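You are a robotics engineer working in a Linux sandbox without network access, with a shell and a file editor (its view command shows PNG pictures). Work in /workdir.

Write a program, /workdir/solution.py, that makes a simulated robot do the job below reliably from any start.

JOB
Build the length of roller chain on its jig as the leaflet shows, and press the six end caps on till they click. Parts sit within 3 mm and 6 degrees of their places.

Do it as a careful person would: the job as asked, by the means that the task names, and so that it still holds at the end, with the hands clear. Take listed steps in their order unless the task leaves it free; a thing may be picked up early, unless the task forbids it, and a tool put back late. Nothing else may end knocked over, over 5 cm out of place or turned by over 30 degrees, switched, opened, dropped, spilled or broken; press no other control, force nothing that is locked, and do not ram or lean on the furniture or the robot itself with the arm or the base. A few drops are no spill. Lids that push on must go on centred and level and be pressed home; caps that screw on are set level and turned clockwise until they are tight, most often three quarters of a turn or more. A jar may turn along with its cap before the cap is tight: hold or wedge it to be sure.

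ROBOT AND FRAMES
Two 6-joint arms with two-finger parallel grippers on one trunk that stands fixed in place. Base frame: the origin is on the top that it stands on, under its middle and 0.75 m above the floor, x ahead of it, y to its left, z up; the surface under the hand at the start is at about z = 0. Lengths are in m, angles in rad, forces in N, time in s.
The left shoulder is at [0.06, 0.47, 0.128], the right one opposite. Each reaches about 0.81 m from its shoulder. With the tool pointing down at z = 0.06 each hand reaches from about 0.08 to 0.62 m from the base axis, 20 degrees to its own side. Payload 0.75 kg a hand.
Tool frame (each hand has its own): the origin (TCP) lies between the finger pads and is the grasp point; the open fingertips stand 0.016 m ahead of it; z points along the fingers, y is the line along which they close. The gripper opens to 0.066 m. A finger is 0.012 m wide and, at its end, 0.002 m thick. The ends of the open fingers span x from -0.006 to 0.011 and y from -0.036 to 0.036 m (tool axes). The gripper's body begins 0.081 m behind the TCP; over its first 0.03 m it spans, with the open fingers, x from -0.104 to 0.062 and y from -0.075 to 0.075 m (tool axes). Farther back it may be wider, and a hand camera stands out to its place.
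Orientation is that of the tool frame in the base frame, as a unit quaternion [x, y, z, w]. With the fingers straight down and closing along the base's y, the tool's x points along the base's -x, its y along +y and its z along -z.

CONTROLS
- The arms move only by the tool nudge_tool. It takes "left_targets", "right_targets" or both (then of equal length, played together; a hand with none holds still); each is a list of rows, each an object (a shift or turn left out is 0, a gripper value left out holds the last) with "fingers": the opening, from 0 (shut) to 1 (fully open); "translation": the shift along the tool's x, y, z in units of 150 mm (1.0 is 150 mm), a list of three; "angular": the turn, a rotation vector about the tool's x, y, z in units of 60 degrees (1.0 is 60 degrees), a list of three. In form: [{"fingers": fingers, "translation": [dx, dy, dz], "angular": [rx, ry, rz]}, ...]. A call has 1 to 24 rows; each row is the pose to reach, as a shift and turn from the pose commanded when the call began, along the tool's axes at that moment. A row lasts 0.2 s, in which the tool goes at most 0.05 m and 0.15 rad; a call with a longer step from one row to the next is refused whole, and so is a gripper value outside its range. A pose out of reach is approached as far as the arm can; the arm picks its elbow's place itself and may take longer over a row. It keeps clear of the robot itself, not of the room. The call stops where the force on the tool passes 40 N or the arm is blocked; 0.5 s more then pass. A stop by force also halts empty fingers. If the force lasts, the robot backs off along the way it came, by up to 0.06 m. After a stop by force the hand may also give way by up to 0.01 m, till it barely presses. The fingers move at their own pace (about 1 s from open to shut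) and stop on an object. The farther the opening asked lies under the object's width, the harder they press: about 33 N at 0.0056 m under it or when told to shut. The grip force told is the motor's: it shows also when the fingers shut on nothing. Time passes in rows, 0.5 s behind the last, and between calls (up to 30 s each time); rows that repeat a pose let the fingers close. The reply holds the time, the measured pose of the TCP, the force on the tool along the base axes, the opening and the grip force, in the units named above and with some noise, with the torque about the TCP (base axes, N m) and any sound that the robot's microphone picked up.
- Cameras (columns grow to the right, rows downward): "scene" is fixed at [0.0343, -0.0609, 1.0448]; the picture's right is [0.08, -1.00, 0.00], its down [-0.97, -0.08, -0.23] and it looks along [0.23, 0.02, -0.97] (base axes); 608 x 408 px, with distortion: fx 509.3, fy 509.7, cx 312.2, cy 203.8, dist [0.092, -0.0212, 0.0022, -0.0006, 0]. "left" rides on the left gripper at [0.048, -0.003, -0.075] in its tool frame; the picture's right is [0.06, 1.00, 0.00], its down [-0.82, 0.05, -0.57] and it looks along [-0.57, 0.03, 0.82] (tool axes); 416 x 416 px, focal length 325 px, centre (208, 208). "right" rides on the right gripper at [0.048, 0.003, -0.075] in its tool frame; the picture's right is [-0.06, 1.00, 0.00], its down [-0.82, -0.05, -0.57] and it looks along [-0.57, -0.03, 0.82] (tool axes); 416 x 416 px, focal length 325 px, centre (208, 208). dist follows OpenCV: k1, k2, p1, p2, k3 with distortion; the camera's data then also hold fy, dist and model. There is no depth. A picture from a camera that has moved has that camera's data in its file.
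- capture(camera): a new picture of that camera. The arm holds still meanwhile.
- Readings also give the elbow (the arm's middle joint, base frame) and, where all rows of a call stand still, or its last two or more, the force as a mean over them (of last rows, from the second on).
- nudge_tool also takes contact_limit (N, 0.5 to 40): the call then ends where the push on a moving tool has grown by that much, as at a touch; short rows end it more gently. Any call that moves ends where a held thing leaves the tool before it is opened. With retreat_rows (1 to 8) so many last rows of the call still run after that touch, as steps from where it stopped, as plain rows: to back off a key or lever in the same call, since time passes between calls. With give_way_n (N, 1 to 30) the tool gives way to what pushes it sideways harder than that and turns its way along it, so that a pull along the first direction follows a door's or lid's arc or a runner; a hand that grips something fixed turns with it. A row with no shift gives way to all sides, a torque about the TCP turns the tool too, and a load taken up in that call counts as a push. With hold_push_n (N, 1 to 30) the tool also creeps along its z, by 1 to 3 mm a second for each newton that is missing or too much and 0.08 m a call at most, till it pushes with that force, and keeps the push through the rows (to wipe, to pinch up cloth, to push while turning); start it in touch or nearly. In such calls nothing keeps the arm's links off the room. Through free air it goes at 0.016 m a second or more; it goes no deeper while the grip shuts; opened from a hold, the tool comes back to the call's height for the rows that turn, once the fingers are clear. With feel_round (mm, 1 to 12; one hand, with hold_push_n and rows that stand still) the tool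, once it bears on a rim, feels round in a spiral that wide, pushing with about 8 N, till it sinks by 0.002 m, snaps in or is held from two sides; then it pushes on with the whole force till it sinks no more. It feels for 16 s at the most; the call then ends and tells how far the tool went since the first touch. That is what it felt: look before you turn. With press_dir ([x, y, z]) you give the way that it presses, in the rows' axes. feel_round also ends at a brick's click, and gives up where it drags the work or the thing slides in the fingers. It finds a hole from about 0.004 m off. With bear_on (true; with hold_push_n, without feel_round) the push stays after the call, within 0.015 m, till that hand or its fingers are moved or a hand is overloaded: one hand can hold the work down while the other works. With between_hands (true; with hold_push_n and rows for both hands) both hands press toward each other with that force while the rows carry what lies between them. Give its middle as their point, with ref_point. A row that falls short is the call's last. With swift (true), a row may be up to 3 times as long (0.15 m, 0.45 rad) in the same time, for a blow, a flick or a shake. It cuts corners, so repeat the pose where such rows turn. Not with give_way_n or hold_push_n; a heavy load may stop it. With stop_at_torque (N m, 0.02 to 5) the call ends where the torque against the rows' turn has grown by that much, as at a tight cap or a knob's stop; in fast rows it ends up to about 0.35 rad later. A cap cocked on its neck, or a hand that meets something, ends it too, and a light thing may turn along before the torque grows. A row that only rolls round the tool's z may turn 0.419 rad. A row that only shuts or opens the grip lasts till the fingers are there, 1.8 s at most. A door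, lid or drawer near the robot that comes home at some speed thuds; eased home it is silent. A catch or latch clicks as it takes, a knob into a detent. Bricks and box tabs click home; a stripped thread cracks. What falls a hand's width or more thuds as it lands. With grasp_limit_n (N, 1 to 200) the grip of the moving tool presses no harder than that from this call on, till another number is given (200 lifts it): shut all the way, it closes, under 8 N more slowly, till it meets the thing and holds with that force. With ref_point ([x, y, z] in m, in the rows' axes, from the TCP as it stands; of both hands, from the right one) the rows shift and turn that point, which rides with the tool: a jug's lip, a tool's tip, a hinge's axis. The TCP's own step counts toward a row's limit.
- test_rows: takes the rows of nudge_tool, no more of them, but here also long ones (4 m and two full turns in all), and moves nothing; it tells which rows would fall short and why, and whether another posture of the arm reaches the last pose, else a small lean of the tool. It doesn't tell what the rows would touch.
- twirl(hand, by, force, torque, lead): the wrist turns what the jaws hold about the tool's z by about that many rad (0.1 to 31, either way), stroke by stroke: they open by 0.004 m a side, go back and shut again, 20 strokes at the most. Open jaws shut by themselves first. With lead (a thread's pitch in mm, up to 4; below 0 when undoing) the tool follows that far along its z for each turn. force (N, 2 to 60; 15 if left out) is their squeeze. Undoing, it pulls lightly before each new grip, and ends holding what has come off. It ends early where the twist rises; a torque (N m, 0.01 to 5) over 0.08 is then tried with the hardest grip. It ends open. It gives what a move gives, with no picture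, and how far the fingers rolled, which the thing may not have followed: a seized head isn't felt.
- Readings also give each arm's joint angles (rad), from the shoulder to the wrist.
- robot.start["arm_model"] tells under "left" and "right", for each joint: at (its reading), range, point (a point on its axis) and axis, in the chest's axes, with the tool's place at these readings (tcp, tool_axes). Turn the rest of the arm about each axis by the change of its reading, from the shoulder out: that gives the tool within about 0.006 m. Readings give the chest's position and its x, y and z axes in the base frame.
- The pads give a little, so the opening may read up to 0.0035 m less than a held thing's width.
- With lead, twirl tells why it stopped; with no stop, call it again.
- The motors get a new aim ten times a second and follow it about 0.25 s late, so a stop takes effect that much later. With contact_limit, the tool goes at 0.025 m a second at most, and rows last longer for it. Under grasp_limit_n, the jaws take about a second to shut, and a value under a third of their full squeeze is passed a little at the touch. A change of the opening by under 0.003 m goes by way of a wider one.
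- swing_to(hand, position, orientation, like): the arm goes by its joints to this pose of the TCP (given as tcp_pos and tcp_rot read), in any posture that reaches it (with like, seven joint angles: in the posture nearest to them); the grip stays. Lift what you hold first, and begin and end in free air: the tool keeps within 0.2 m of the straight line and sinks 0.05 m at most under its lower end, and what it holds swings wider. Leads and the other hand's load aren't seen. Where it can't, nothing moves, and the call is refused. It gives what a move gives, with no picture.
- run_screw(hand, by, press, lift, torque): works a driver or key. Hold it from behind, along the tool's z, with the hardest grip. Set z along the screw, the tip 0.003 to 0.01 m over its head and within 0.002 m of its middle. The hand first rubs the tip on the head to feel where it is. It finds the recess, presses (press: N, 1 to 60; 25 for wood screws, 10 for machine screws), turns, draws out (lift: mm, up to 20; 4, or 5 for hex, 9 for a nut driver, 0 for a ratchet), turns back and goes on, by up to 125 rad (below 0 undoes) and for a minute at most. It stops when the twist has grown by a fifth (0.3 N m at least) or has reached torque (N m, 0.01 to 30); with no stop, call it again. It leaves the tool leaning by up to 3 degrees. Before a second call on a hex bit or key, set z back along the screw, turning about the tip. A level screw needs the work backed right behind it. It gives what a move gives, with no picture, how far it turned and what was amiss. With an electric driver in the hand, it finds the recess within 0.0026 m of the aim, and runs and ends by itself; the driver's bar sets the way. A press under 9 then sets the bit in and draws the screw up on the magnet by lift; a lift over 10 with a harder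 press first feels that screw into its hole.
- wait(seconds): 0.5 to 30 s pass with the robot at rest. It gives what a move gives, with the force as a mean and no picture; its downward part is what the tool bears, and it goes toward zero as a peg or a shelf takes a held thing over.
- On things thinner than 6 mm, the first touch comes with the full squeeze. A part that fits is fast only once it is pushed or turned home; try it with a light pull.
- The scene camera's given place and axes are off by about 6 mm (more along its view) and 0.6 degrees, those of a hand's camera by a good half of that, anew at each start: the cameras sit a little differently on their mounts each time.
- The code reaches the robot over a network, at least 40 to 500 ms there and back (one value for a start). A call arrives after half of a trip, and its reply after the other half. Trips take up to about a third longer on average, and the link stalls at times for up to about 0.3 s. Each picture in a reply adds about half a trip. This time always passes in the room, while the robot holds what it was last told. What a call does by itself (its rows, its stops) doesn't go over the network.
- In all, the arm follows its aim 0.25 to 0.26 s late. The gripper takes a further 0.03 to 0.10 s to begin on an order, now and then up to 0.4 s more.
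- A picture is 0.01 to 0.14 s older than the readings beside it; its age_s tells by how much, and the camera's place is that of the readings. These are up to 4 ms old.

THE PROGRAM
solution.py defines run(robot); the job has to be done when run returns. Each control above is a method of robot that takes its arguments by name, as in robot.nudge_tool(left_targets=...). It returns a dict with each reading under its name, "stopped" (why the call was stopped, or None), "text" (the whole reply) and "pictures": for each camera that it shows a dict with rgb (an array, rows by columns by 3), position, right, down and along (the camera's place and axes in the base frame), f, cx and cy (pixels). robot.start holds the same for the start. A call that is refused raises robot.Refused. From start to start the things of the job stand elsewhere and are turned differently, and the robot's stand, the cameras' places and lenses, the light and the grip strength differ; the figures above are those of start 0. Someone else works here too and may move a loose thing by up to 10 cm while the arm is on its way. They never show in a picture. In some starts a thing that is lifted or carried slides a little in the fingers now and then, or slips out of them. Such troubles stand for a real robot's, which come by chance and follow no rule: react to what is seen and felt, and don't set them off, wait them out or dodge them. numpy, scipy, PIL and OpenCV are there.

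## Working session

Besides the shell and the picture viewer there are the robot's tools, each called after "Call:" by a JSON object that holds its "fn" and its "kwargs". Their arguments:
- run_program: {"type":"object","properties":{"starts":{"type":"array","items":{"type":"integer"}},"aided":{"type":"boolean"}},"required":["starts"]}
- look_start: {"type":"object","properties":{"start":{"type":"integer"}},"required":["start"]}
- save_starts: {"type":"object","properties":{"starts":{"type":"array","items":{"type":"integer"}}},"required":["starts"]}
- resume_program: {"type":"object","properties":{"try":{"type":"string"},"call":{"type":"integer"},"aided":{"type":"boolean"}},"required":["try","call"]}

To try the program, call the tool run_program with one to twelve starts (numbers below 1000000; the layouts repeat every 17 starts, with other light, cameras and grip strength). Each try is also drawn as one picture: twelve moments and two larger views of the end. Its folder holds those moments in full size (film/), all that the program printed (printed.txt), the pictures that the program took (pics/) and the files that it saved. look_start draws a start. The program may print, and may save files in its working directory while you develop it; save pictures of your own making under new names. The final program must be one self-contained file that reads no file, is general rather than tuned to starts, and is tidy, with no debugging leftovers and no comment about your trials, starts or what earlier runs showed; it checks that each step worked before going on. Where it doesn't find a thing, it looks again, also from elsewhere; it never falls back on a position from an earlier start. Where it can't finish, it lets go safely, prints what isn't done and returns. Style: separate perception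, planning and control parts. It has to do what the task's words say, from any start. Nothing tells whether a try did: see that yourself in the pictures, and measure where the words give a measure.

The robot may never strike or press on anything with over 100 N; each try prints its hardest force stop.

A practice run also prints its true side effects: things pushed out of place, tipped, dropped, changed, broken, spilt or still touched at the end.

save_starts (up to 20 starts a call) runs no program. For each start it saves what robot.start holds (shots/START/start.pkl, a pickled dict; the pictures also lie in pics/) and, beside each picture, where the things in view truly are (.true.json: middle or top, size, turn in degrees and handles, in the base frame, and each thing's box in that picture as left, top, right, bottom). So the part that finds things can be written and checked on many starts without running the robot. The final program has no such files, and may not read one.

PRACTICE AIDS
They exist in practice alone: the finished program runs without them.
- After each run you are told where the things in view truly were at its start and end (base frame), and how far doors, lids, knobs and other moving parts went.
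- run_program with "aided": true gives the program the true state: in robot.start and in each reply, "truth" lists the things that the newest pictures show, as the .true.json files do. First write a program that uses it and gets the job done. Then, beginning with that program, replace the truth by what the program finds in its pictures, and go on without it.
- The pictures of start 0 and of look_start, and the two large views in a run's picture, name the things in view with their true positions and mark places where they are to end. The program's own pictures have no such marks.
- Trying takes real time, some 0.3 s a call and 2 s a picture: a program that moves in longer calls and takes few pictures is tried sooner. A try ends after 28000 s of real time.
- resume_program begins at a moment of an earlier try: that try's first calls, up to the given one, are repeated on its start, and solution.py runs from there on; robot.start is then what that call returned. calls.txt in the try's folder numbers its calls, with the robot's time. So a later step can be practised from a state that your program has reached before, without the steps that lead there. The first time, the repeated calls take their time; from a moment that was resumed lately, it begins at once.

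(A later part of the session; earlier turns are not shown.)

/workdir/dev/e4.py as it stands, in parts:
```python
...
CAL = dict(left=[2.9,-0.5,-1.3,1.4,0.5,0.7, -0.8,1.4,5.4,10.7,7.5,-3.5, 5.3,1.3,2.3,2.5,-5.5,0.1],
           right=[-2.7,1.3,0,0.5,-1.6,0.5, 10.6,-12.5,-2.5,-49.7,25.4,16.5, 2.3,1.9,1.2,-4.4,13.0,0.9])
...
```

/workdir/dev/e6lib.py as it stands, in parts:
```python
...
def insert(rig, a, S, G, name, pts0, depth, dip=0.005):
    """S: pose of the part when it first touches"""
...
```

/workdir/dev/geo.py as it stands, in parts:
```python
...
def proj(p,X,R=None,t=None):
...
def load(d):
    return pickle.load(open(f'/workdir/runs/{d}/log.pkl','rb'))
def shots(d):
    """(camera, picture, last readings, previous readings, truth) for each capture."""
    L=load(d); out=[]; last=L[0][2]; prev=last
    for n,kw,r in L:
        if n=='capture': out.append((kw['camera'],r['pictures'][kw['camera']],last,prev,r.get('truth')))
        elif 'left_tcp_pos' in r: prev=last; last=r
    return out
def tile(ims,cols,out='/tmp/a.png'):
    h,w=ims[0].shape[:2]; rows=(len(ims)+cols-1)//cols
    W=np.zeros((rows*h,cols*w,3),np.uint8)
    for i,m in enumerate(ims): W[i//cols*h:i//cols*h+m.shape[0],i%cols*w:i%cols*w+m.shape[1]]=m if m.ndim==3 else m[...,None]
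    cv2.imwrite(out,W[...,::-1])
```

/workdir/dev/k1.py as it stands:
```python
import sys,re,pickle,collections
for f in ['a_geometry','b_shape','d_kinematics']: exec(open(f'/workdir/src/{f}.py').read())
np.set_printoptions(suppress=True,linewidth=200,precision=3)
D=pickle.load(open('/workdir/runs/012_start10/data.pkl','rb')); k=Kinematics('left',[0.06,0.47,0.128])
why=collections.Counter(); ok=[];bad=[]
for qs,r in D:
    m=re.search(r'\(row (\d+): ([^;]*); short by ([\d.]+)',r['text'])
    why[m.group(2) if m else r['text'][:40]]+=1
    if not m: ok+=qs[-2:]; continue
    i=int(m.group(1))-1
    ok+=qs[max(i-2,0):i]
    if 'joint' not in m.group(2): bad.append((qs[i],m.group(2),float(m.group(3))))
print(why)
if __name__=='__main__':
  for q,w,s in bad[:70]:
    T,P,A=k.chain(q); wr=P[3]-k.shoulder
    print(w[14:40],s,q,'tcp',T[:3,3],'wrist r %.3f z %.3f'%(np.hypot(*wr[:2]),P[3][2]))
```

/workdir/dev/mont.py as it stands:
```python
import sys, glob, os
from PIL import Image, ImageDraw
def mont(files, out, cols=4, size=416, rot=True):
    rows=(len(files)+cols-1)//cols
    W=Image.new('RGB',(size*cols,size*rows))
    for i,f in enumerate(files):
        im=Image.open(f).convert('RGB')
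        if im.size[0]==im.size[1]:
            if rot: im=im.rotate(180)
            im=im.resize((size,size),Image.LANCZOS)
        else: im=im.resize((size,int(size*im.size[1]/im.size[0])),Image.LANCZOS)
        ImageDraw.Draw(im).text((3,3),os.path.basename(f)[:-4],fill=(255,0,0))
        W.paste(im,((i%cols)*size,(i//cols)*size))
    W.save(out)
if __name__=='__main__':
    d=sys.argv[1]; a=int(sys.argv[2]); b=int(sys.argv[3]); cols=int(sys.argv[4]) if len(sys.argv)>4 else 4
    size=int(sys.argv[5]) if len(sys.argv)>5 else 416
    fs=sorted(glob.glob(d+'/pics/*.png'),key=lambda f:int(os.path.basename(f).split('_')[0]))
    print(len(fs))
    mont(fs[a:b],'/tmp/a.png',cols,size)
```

View /tmp/a.png

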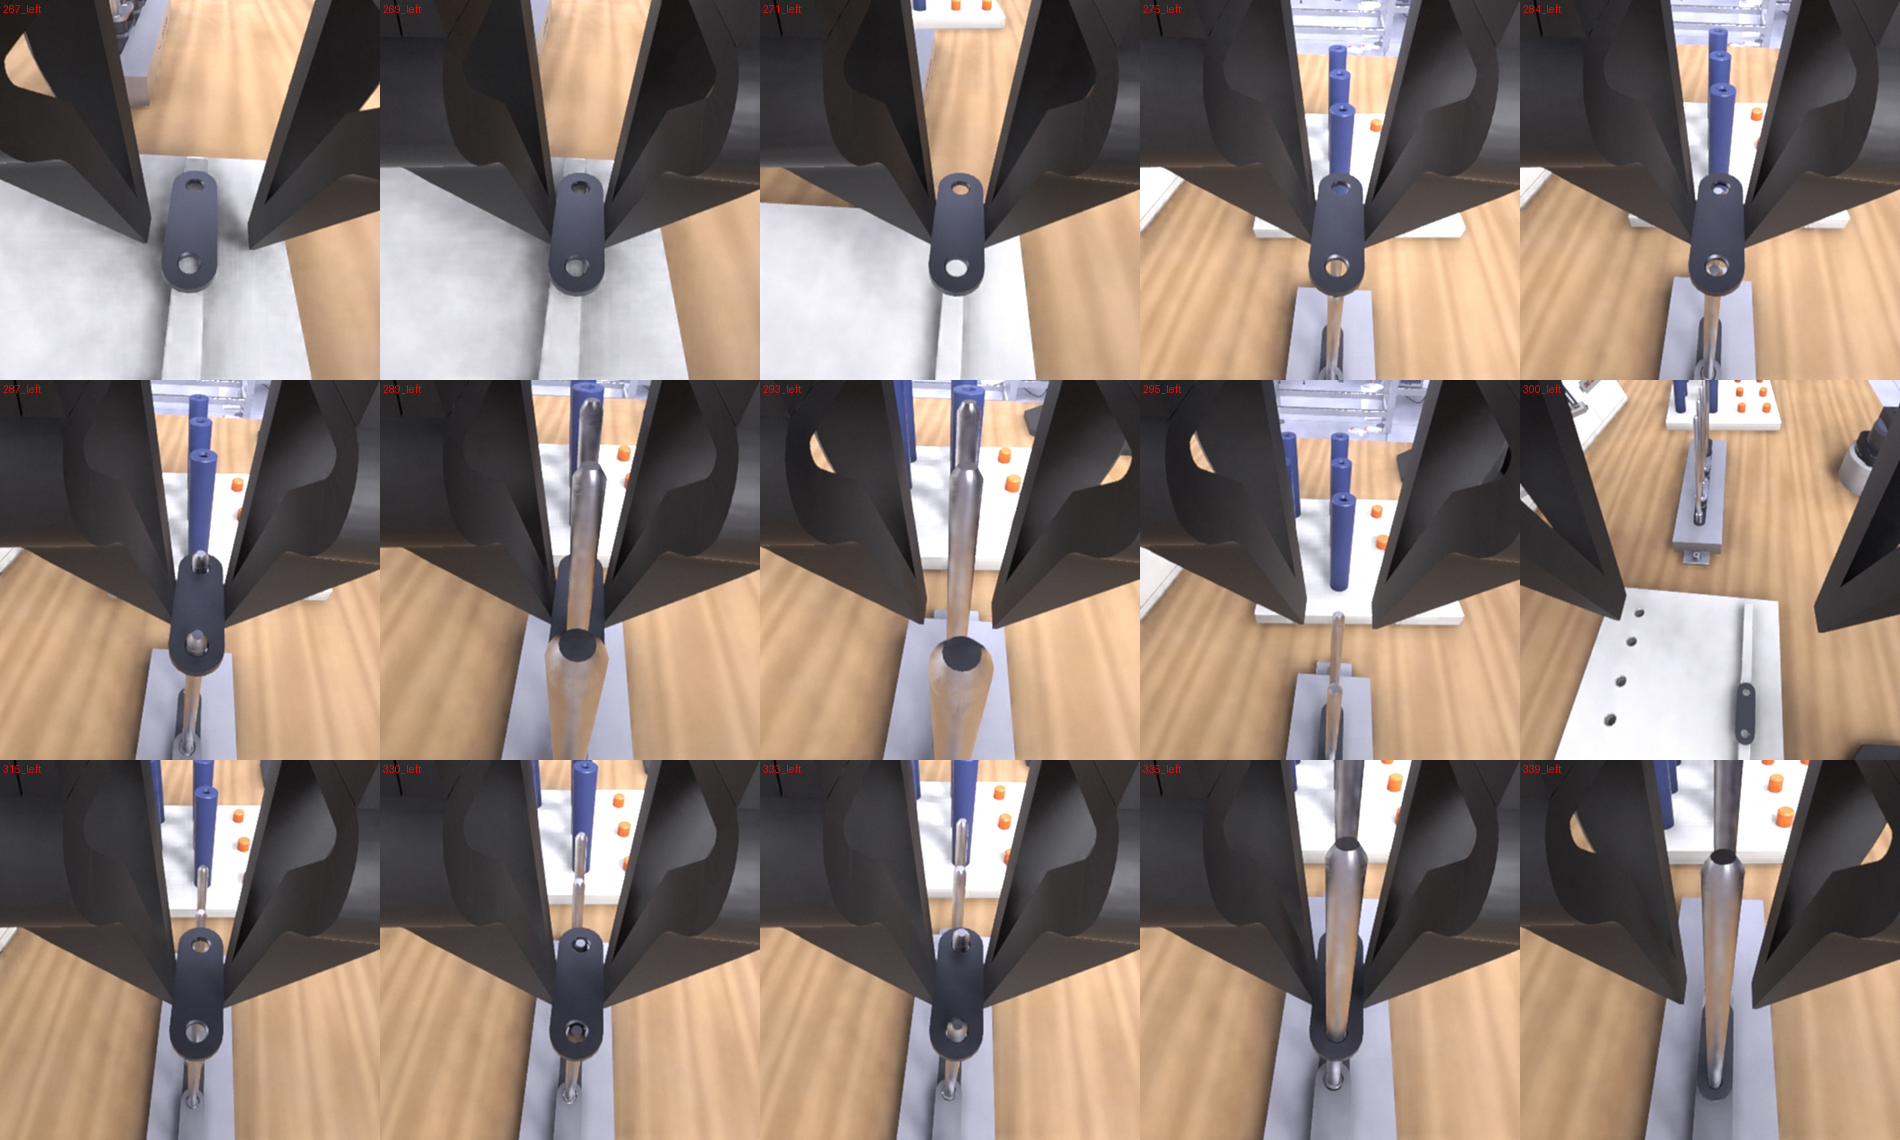

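```bash
cd /workdir
python3 - <<'E'
import sys,glob,os; sys.path.insert(0,'dev')
from mont import mont
fs=sorted(glob.glob('runs/014_start10/pics/*right.png'),key=lambda f:int(os.path.basename(f).split('_')[0]))
mont([fs[i] for i in (1,2,4,5,6,7,9,11,15,17,18,20,26,28,29,33,34,35,37,38,39,40,41,43,47,48,49,51,53,55)],'/tmp/a.png',6,320)
E
```

```text
(no output)
```

View /tmp/a.png

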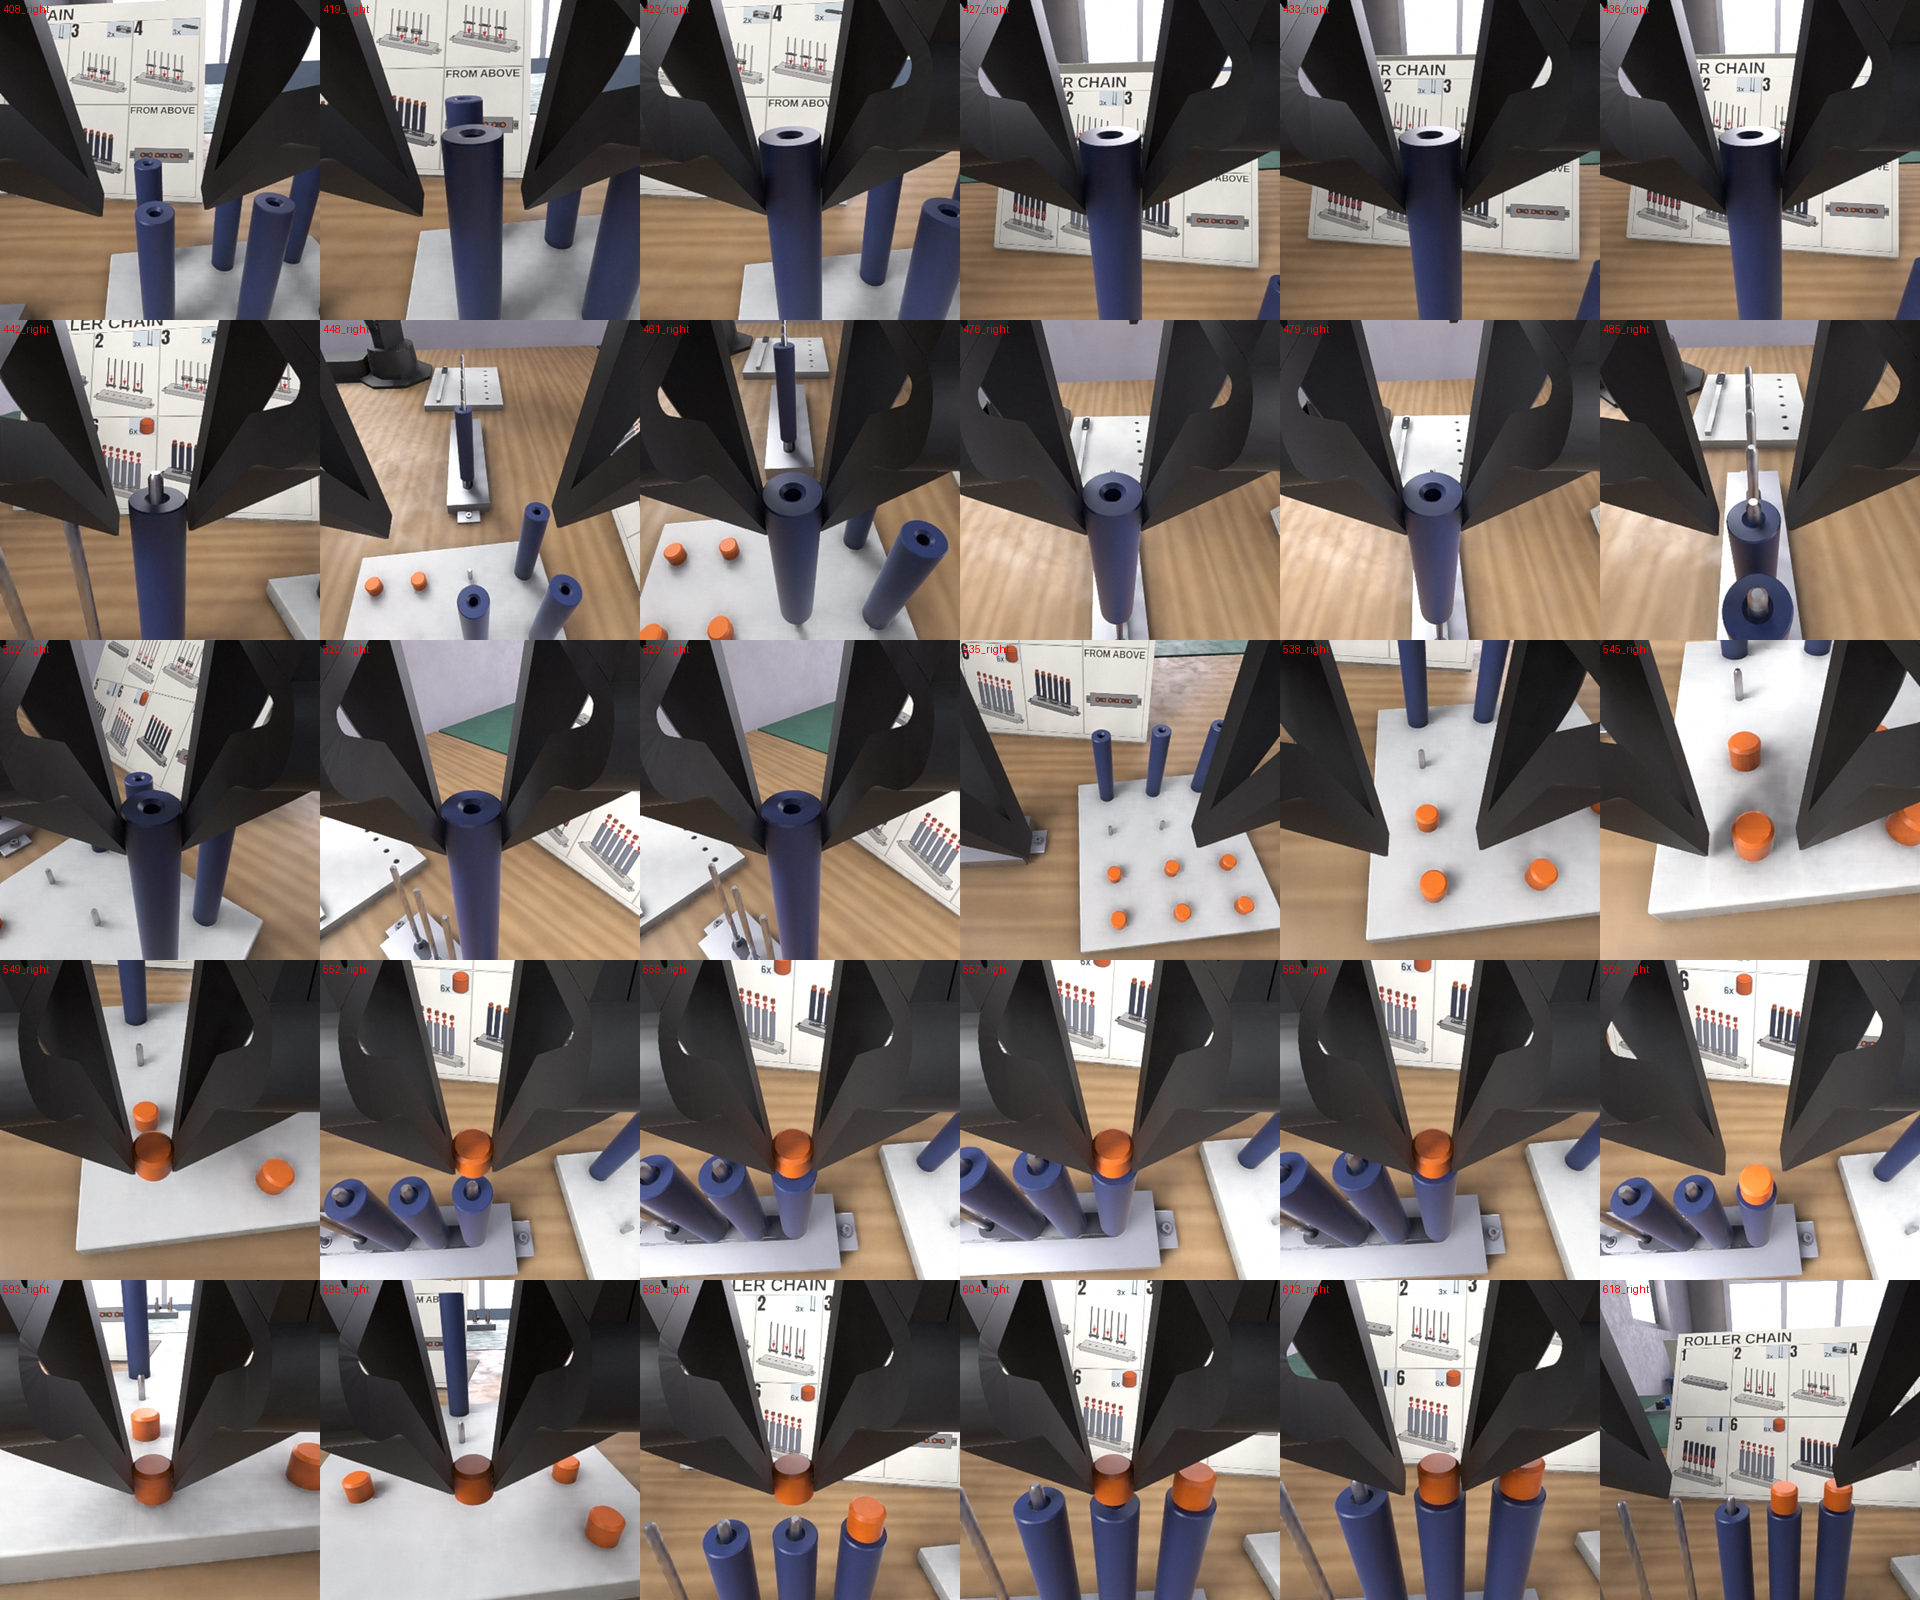

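```bash
cd /workdir/dev; cat > rect.py <<'E'
from geo import *
ims=[]
for s in range(17):
    st=pickle.load(open(f'/workdir/shots/{s}/start.pkl','rb')); p=st['pictures']['scene']
    xs=np.arange(0.8,-0.1,-0.004); ys=np.arange(0.75,-0.65,-0.004)
    X,Y=np.meshgrid(xs,ys,indexing='ij'); uv=proj(p,np.c_[X.ravel(),Y.ravel(),0*X.ravel()]).astype(np.float32).reshape(X.shape+(2,))
    im=cv2.remap(p['rgb'],uv[...,0],uv[...,1],cv2.INTER_LINEAR)
    for x in (0.4,0.5): r=int((0.8-x)/0.004); im[r,::3]=(255,0,0)
    for y in (0.6,0,-0.5): c=int((0.75-y)/0.004); im[::3,c]=(255,0,0)
    for sd in ('left','right'):
        t=st[sd+'_tcp_pos']; cv2.circle(im,(int((0.75-t[1])/0.004),int((0.8-t[0])/0.004)),3,(0,255,0),-1)
    cv2.putText(im,'%d z %.2f %.2f'%(s,st['left_tcp_pos'][2],st['right_tcp_pos'][2]),(3,14),0,0.5,(255,255,0),1); ims.append(im)
tile(ims,5)
E
python3 rect.py
```

```text
(no output)
```

View /tmp/a.png

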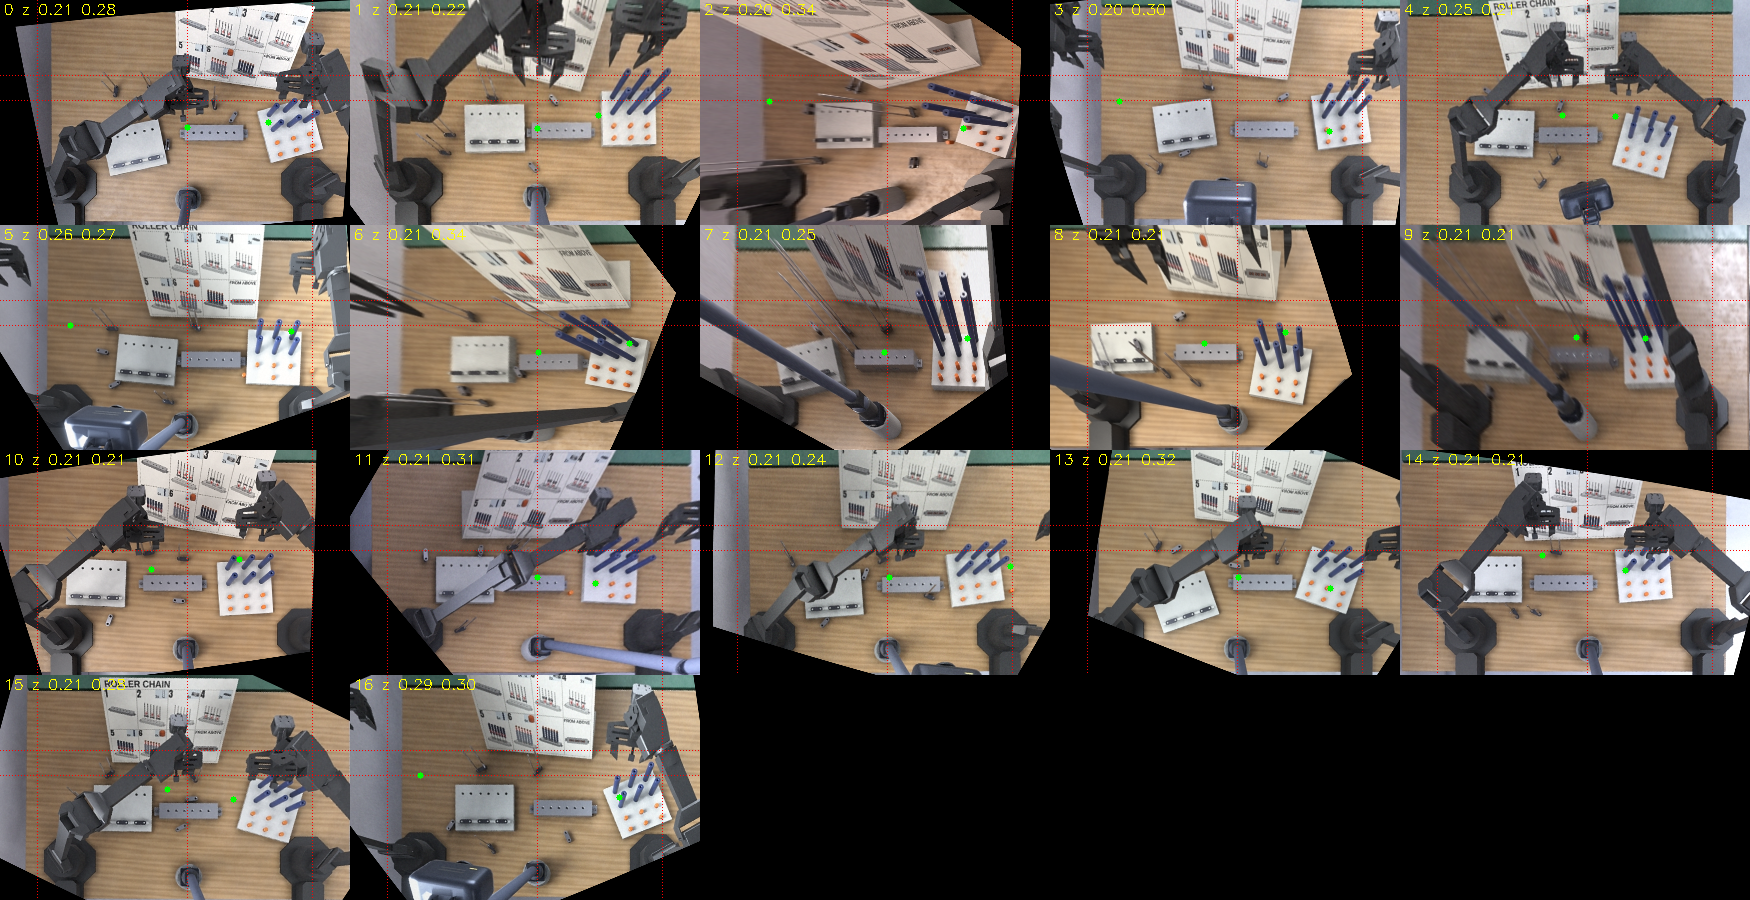

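```bash
cd /workdir; ls; ls src dev runs
```

```text
dev
pics
runs
shots
solution.py
src
start0
dev:
base.py
e1.py
e10run.py
e11run.py
e2.py
e3.py
e4.py
e4run.py
e5run.py
e6lib.py
e6run.py
e7run.py
e8run.py
e9run.py
geo.py
j1.py
j2.py
j3.py
k1.py
k2.py
k3.py
mont.py
plot.py
rect.py
study.py
study1.py
study2.py
study3.py
study4.py

runs:
002_start1
003_start3
005_start10
005_start27
005_start44
006_start10
007_start10
008_start10
009_start10
010_start10
011_start10
012_start10
013_start10
014_start10

src:
a_geometry.py
b_shape.py
d_kinematics.py
i_control.py
```

```bash
cd /workdir; cat src/a_geometry.py src/b_shape.py
```

```text
"""Builds a length of roller chain on its jig: pin links, inner links, outer plates, rollers, end caps."""
import itertools

import cv2
import numpy as np
from scipy.spatial.transform import Rotation

MM = 0.001
DEG = np.pi / 180
UP = np.array([0.0, 0.0, 1.0])


# ======================================================================================================
# Geometry. A pose is a 4 x 4 matrix, a twist is six numbers: a shift, then a rotation vector.
# ======================================================================================================

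def rot_x(a):
    c, s = np.cos(a), np.sin(a)
    return np.array([[1.0, 0, 0], [0, c, -s], [0, s, c]])


def rot_y(a):
    c, s = np.cos(a), np.sin(a)
    return np.array([[c, 0, s], [0, 1.0, 0], [-s, 0, c]])


def rot_z(a):
    c, s = np.cos(a), np.sin(a)
    return np.array([[c, -s, 0], [s, c, 0], [0, 0, 1.0]])


def rotation(vector):
    return cv2.Rodrigues(np.array(vector, float))[0]


def pose(position=(0, 0, 0), turn=None):
    T = np.eye(4)
    T[:3, 3] = position
    if turn is not None:
        T[:3, :3] = turn
    return T


def inverse(T):
    return pose(-T[:3, :3].T @ T[:3, 3], T[:3, :3].T)


def carry(T, points):
    return np.asarray(points) @ T[:3, :3].T + T[:3, 3]


def shifted(T, shift):
    return pose(T[:3, 3] + shift, T[:3, :3])


def from_twist(twist):
    return pose(twist[:3], rotation(twist[3:]))


def to_twist(T):
    return np.r_[T[:3, 3], Rotation.from_matrix(T[:3, :3]).as_rotvec()]


def adjoint(T):
    """The matrix that takes a twist given in the frame T to the frame that T stands in."""
    R, (x, y, z) = T[:3, :3], T[:3, 3]
    return np.block([[R, np.array([[0, -z, y], [z, 0, -x], [-y, x, 0]]) @ R], [np.zeros((3, 3)), R]])


def between(A, B, share):
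    """The pose that lies this share of the way from A to B."""
    return A @ from_twist(share * to_twist(inverse(A) @ B))


def norm(v):
    return np.linalg.norm(v, axis=-1)


def unit(v):
    v = np.asarray(v, float)
    return v / np.maximum(norm(v), 1e-12)[..., None]


def angle_between(a, b):
    return float(np.arccos(np.clip(unit(a) @ unit(b), -1, 1)))


def heading(T):
    return float(np.arctan2(T[1, 0], T[0, 0]))


def frame_along(z, x):
    """The rotation whose z is the given one, with its x as near to the given one as can be."""
    z = unit(z)
    y = unit(np.cross(z, x))
    return np.column_stack([np.cross(y, z), y, z])


class Shape:
    """A rigid thing made of upright cylinders and boxes, with the edges that a picture shows of it."""

    def __init__(self):
        self.cylinders = np.zeros((0, 5))       # x, y, radius, bottom, top
        self.boxes = np.zeros((0, 6))           # x, y, half length, half width, bottom, top
        self.rods = np.zeros((0, 6))            # x, y, radius, z, and the slope of a cone, weight
        self.rims = np.zeros((0, 14))           # point, tangent, normals of both faces, is a hole, weight

    def add_rim(self, points, tangents, face, other_face, hole=False, weight=1.0):
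        columns = np.broadcast_arrays(points, tangents, face, other_face)
        extra = np.tile([float(hole), weight], (len(points), 1))
        self.rims = np.vstack([self.rims, np.hstack(columns + (extra,))])

    def add_line(self, a, b, face, other_face, count, weight=1.0):
        a, b = np.array(a, float), np.array(b, float)
        shares = (np.arange(count)[:, None] + 0.5) / count
        self.add_rim(a + shares * (b - a), unit(b - a), face, other_face, weight=weight)

    def add_arc(self, x, y, z, radius, up, count, start=0.0, sweep=2 * np.pi, hole=False, weight=1.0):
        a = start + sweep * (np.arange(count) + 0.5) / count
        out = np.column_stack([np.cos(a), np.sin(a), 0 * a])
        self.add_rim([x, y, z] + radius * out, np.cross(UP, out), up * UP, up * UP if hole else out, hole, weight)

    def add_rod(self, x, y, radius, bottom, top, count, top_radius=None, weight=1.0):
        """A cylinder or cone, of which the outline is seen."""
        top_radius = radius if top_radius is None else top_radius
        share = (np.arange(count) + 0.5) / count
        columns = np.broadcast_arrays(x, y, radius + share * (top_radius - radius), bottom + share * (top - bottom),
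                                      (top_radius - radius) / (top - bottom), weight)
        self.rods = np.vstack([self.rods, np.column_stack(columns)])
        self.cylinders = np.vstack([self.cylinders, [x, y, min(radius, top_radius), bottom, top]])

    def add_block(self, x, y, length, width, bottom, top, counts, weight=1.0):
        self.boxes = np.vstack([self.boxes, [x, y, length / 2, width / 2, bottom, top]])
        corners = np.array([[1, -1, 0], [1, 1, 0], [-1, 1, 0], [-1, -1, 0]]) * [length / 2, width / 2, 0] + [x, y, top]
        for i, count in enumerate([counts[1], counts[0]] * 2):
            a, b = corners[i], corners[(i + 1) % 4]
            self.add_line(a, b, UP, unit(np.cross(b - a, UP)), count, weight)

    def add_link_plate(self, half_pitch, radius, bottom, top):
        self.boxes = np.vstack([self.boxes, [0, 0, half_pitch, radius, bottom, top]])
        for side in (1, -1):
            self.cylinders = np.vstack([self.cylinders, [side * half_pitch, 0, radius, bottom, top]])
            for z, up in ((top, 1), (bottom, -1)):
                self.add_arc(side * half_pitch, 0, z, radius, up, 12, -side * np.pi / 2, np.pi)
                self.add_line([-half_pitch, side * radius, z], [half_pitch, side * radius, z],
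                              up * UP, np.array([0.0, side, 0]), 10)

    def edges(self, eye):
        """Points, tangents, hole flags, weights and numbers of the edges that face an eye at this place."""
        rims = self.rims
        sight = unit(eye - rims[:, :3])
        facing = np.maximum((sight * rims[:, 6:9]).sum(1), (sight * rims[:, 9:12]).sum(1)) > 0.08
        parts = [np.column_stack([rims[:, :6], rims[:, 12:], np.arange(len(rims))])[facing]]
        x, y, radius, z, slope, weight = self.rods.T
        reach = np.hypot(eye[0] - x, eye[1] - y)
        cosine = (radius + slope * (eye[2] - z)) / np.maximum(reach, 1e-9)
        for k, side in enumerate((1, -1)):
            a = np.arctan2(eye[1] - y, eye[0] - x) + side * np.arccos(np.clip(cosine, -1, 1))
            c, s = np.cos(a), np.sin(a)
            rows = np.column_stack([x + radius * c, y + radius * s, z, slope * c, slope * s, 1 + 0 * z, 0 * z, weight,
                                    len(rims) + k * len(z) + np.arange(len(z))])
            parts.append(rows[np.abs(cosine) < 0.9])
        rows = np.vstack(parts)
        return rows[:, :3], rows[:, 3:6], rows[:, 6] > 0, rows[:, 7], rows[:, 8].astype(int)

    def hides(self, points, eye, margin):
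        """Which points the thing, grown by the margin, hides from the eye."""
        ray = eye - points
        ray = np.where(np.abs(ray) < 1e-9, 1e-9, ray)[:, None, :]
        points = points[:, None, :]
        hidden = np.zeros(len(points), bool)
        if len(self.cylinders):
            x, y, radius, bottom, top = self.cylinders.T
            ends = (np.array([bottom - margin, top + margin])[:, None, :] - points[..., 2]) / ray[..., 2]
            first, last = np.maximum(ends.min(0), 0), np.minimum(ends.max(0), 1)
            dx, dy = points[..., 0] - x, points[..., 1] - y
            t = np.clip(-(dx * ray[..., 0] + dy * ray[..., 1]) / (ray[..., :2] ** 2).sum(-1), first, last)
            hidden |= ((first < last) & (np.hypot(dx + t * ray[..., 0], dy + t * ray[..., 1]) < radius + margin)).any(1)
        if len(self.boxes):
            x, y, a, b, bottom, top = self.boxes.T
            t0 = (np.column_stack([x - a, y - b, bottom]) - margin - points) / ray
            t1 = (np.column_stack([x + a, y + b, top]) + margin - points) / ray
            first, last = np.maximum(np.minimum(t0, t1).max(-1), 0), np.minimum(np.maximum(t0, t1).min(-1), 1)
            hidden |= (first < last).any(1)
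        return hidden

    def distance(self, points):
        """How far each point is from the thing; below zero inside it."""
        points = points[:, None, :]
        x, y, radius, bottom, top = self.cylinders.T
        gaps = [np.stack([np.hypot(points[..., 0] - x, points[..., 1] - y) - radius,
                          np.maximum(bottom - points[..., 2], points[..., 2] - top)], -1)]
        x, y, a, b, bottom, top = self.boxes.T
        gaps.append(np.stack([np.abs(points[..., 0] - x) - a, np.abs(points[..., 1] - y) - b,
                              np.maximum(bottom - points[..., 2], points[..., 2] - top)], -1))
        return np.hstack([norm(np.maximum(g, 0)) + np.minimum(g.max(-1), 0) for g in gaps]).min(1)
```

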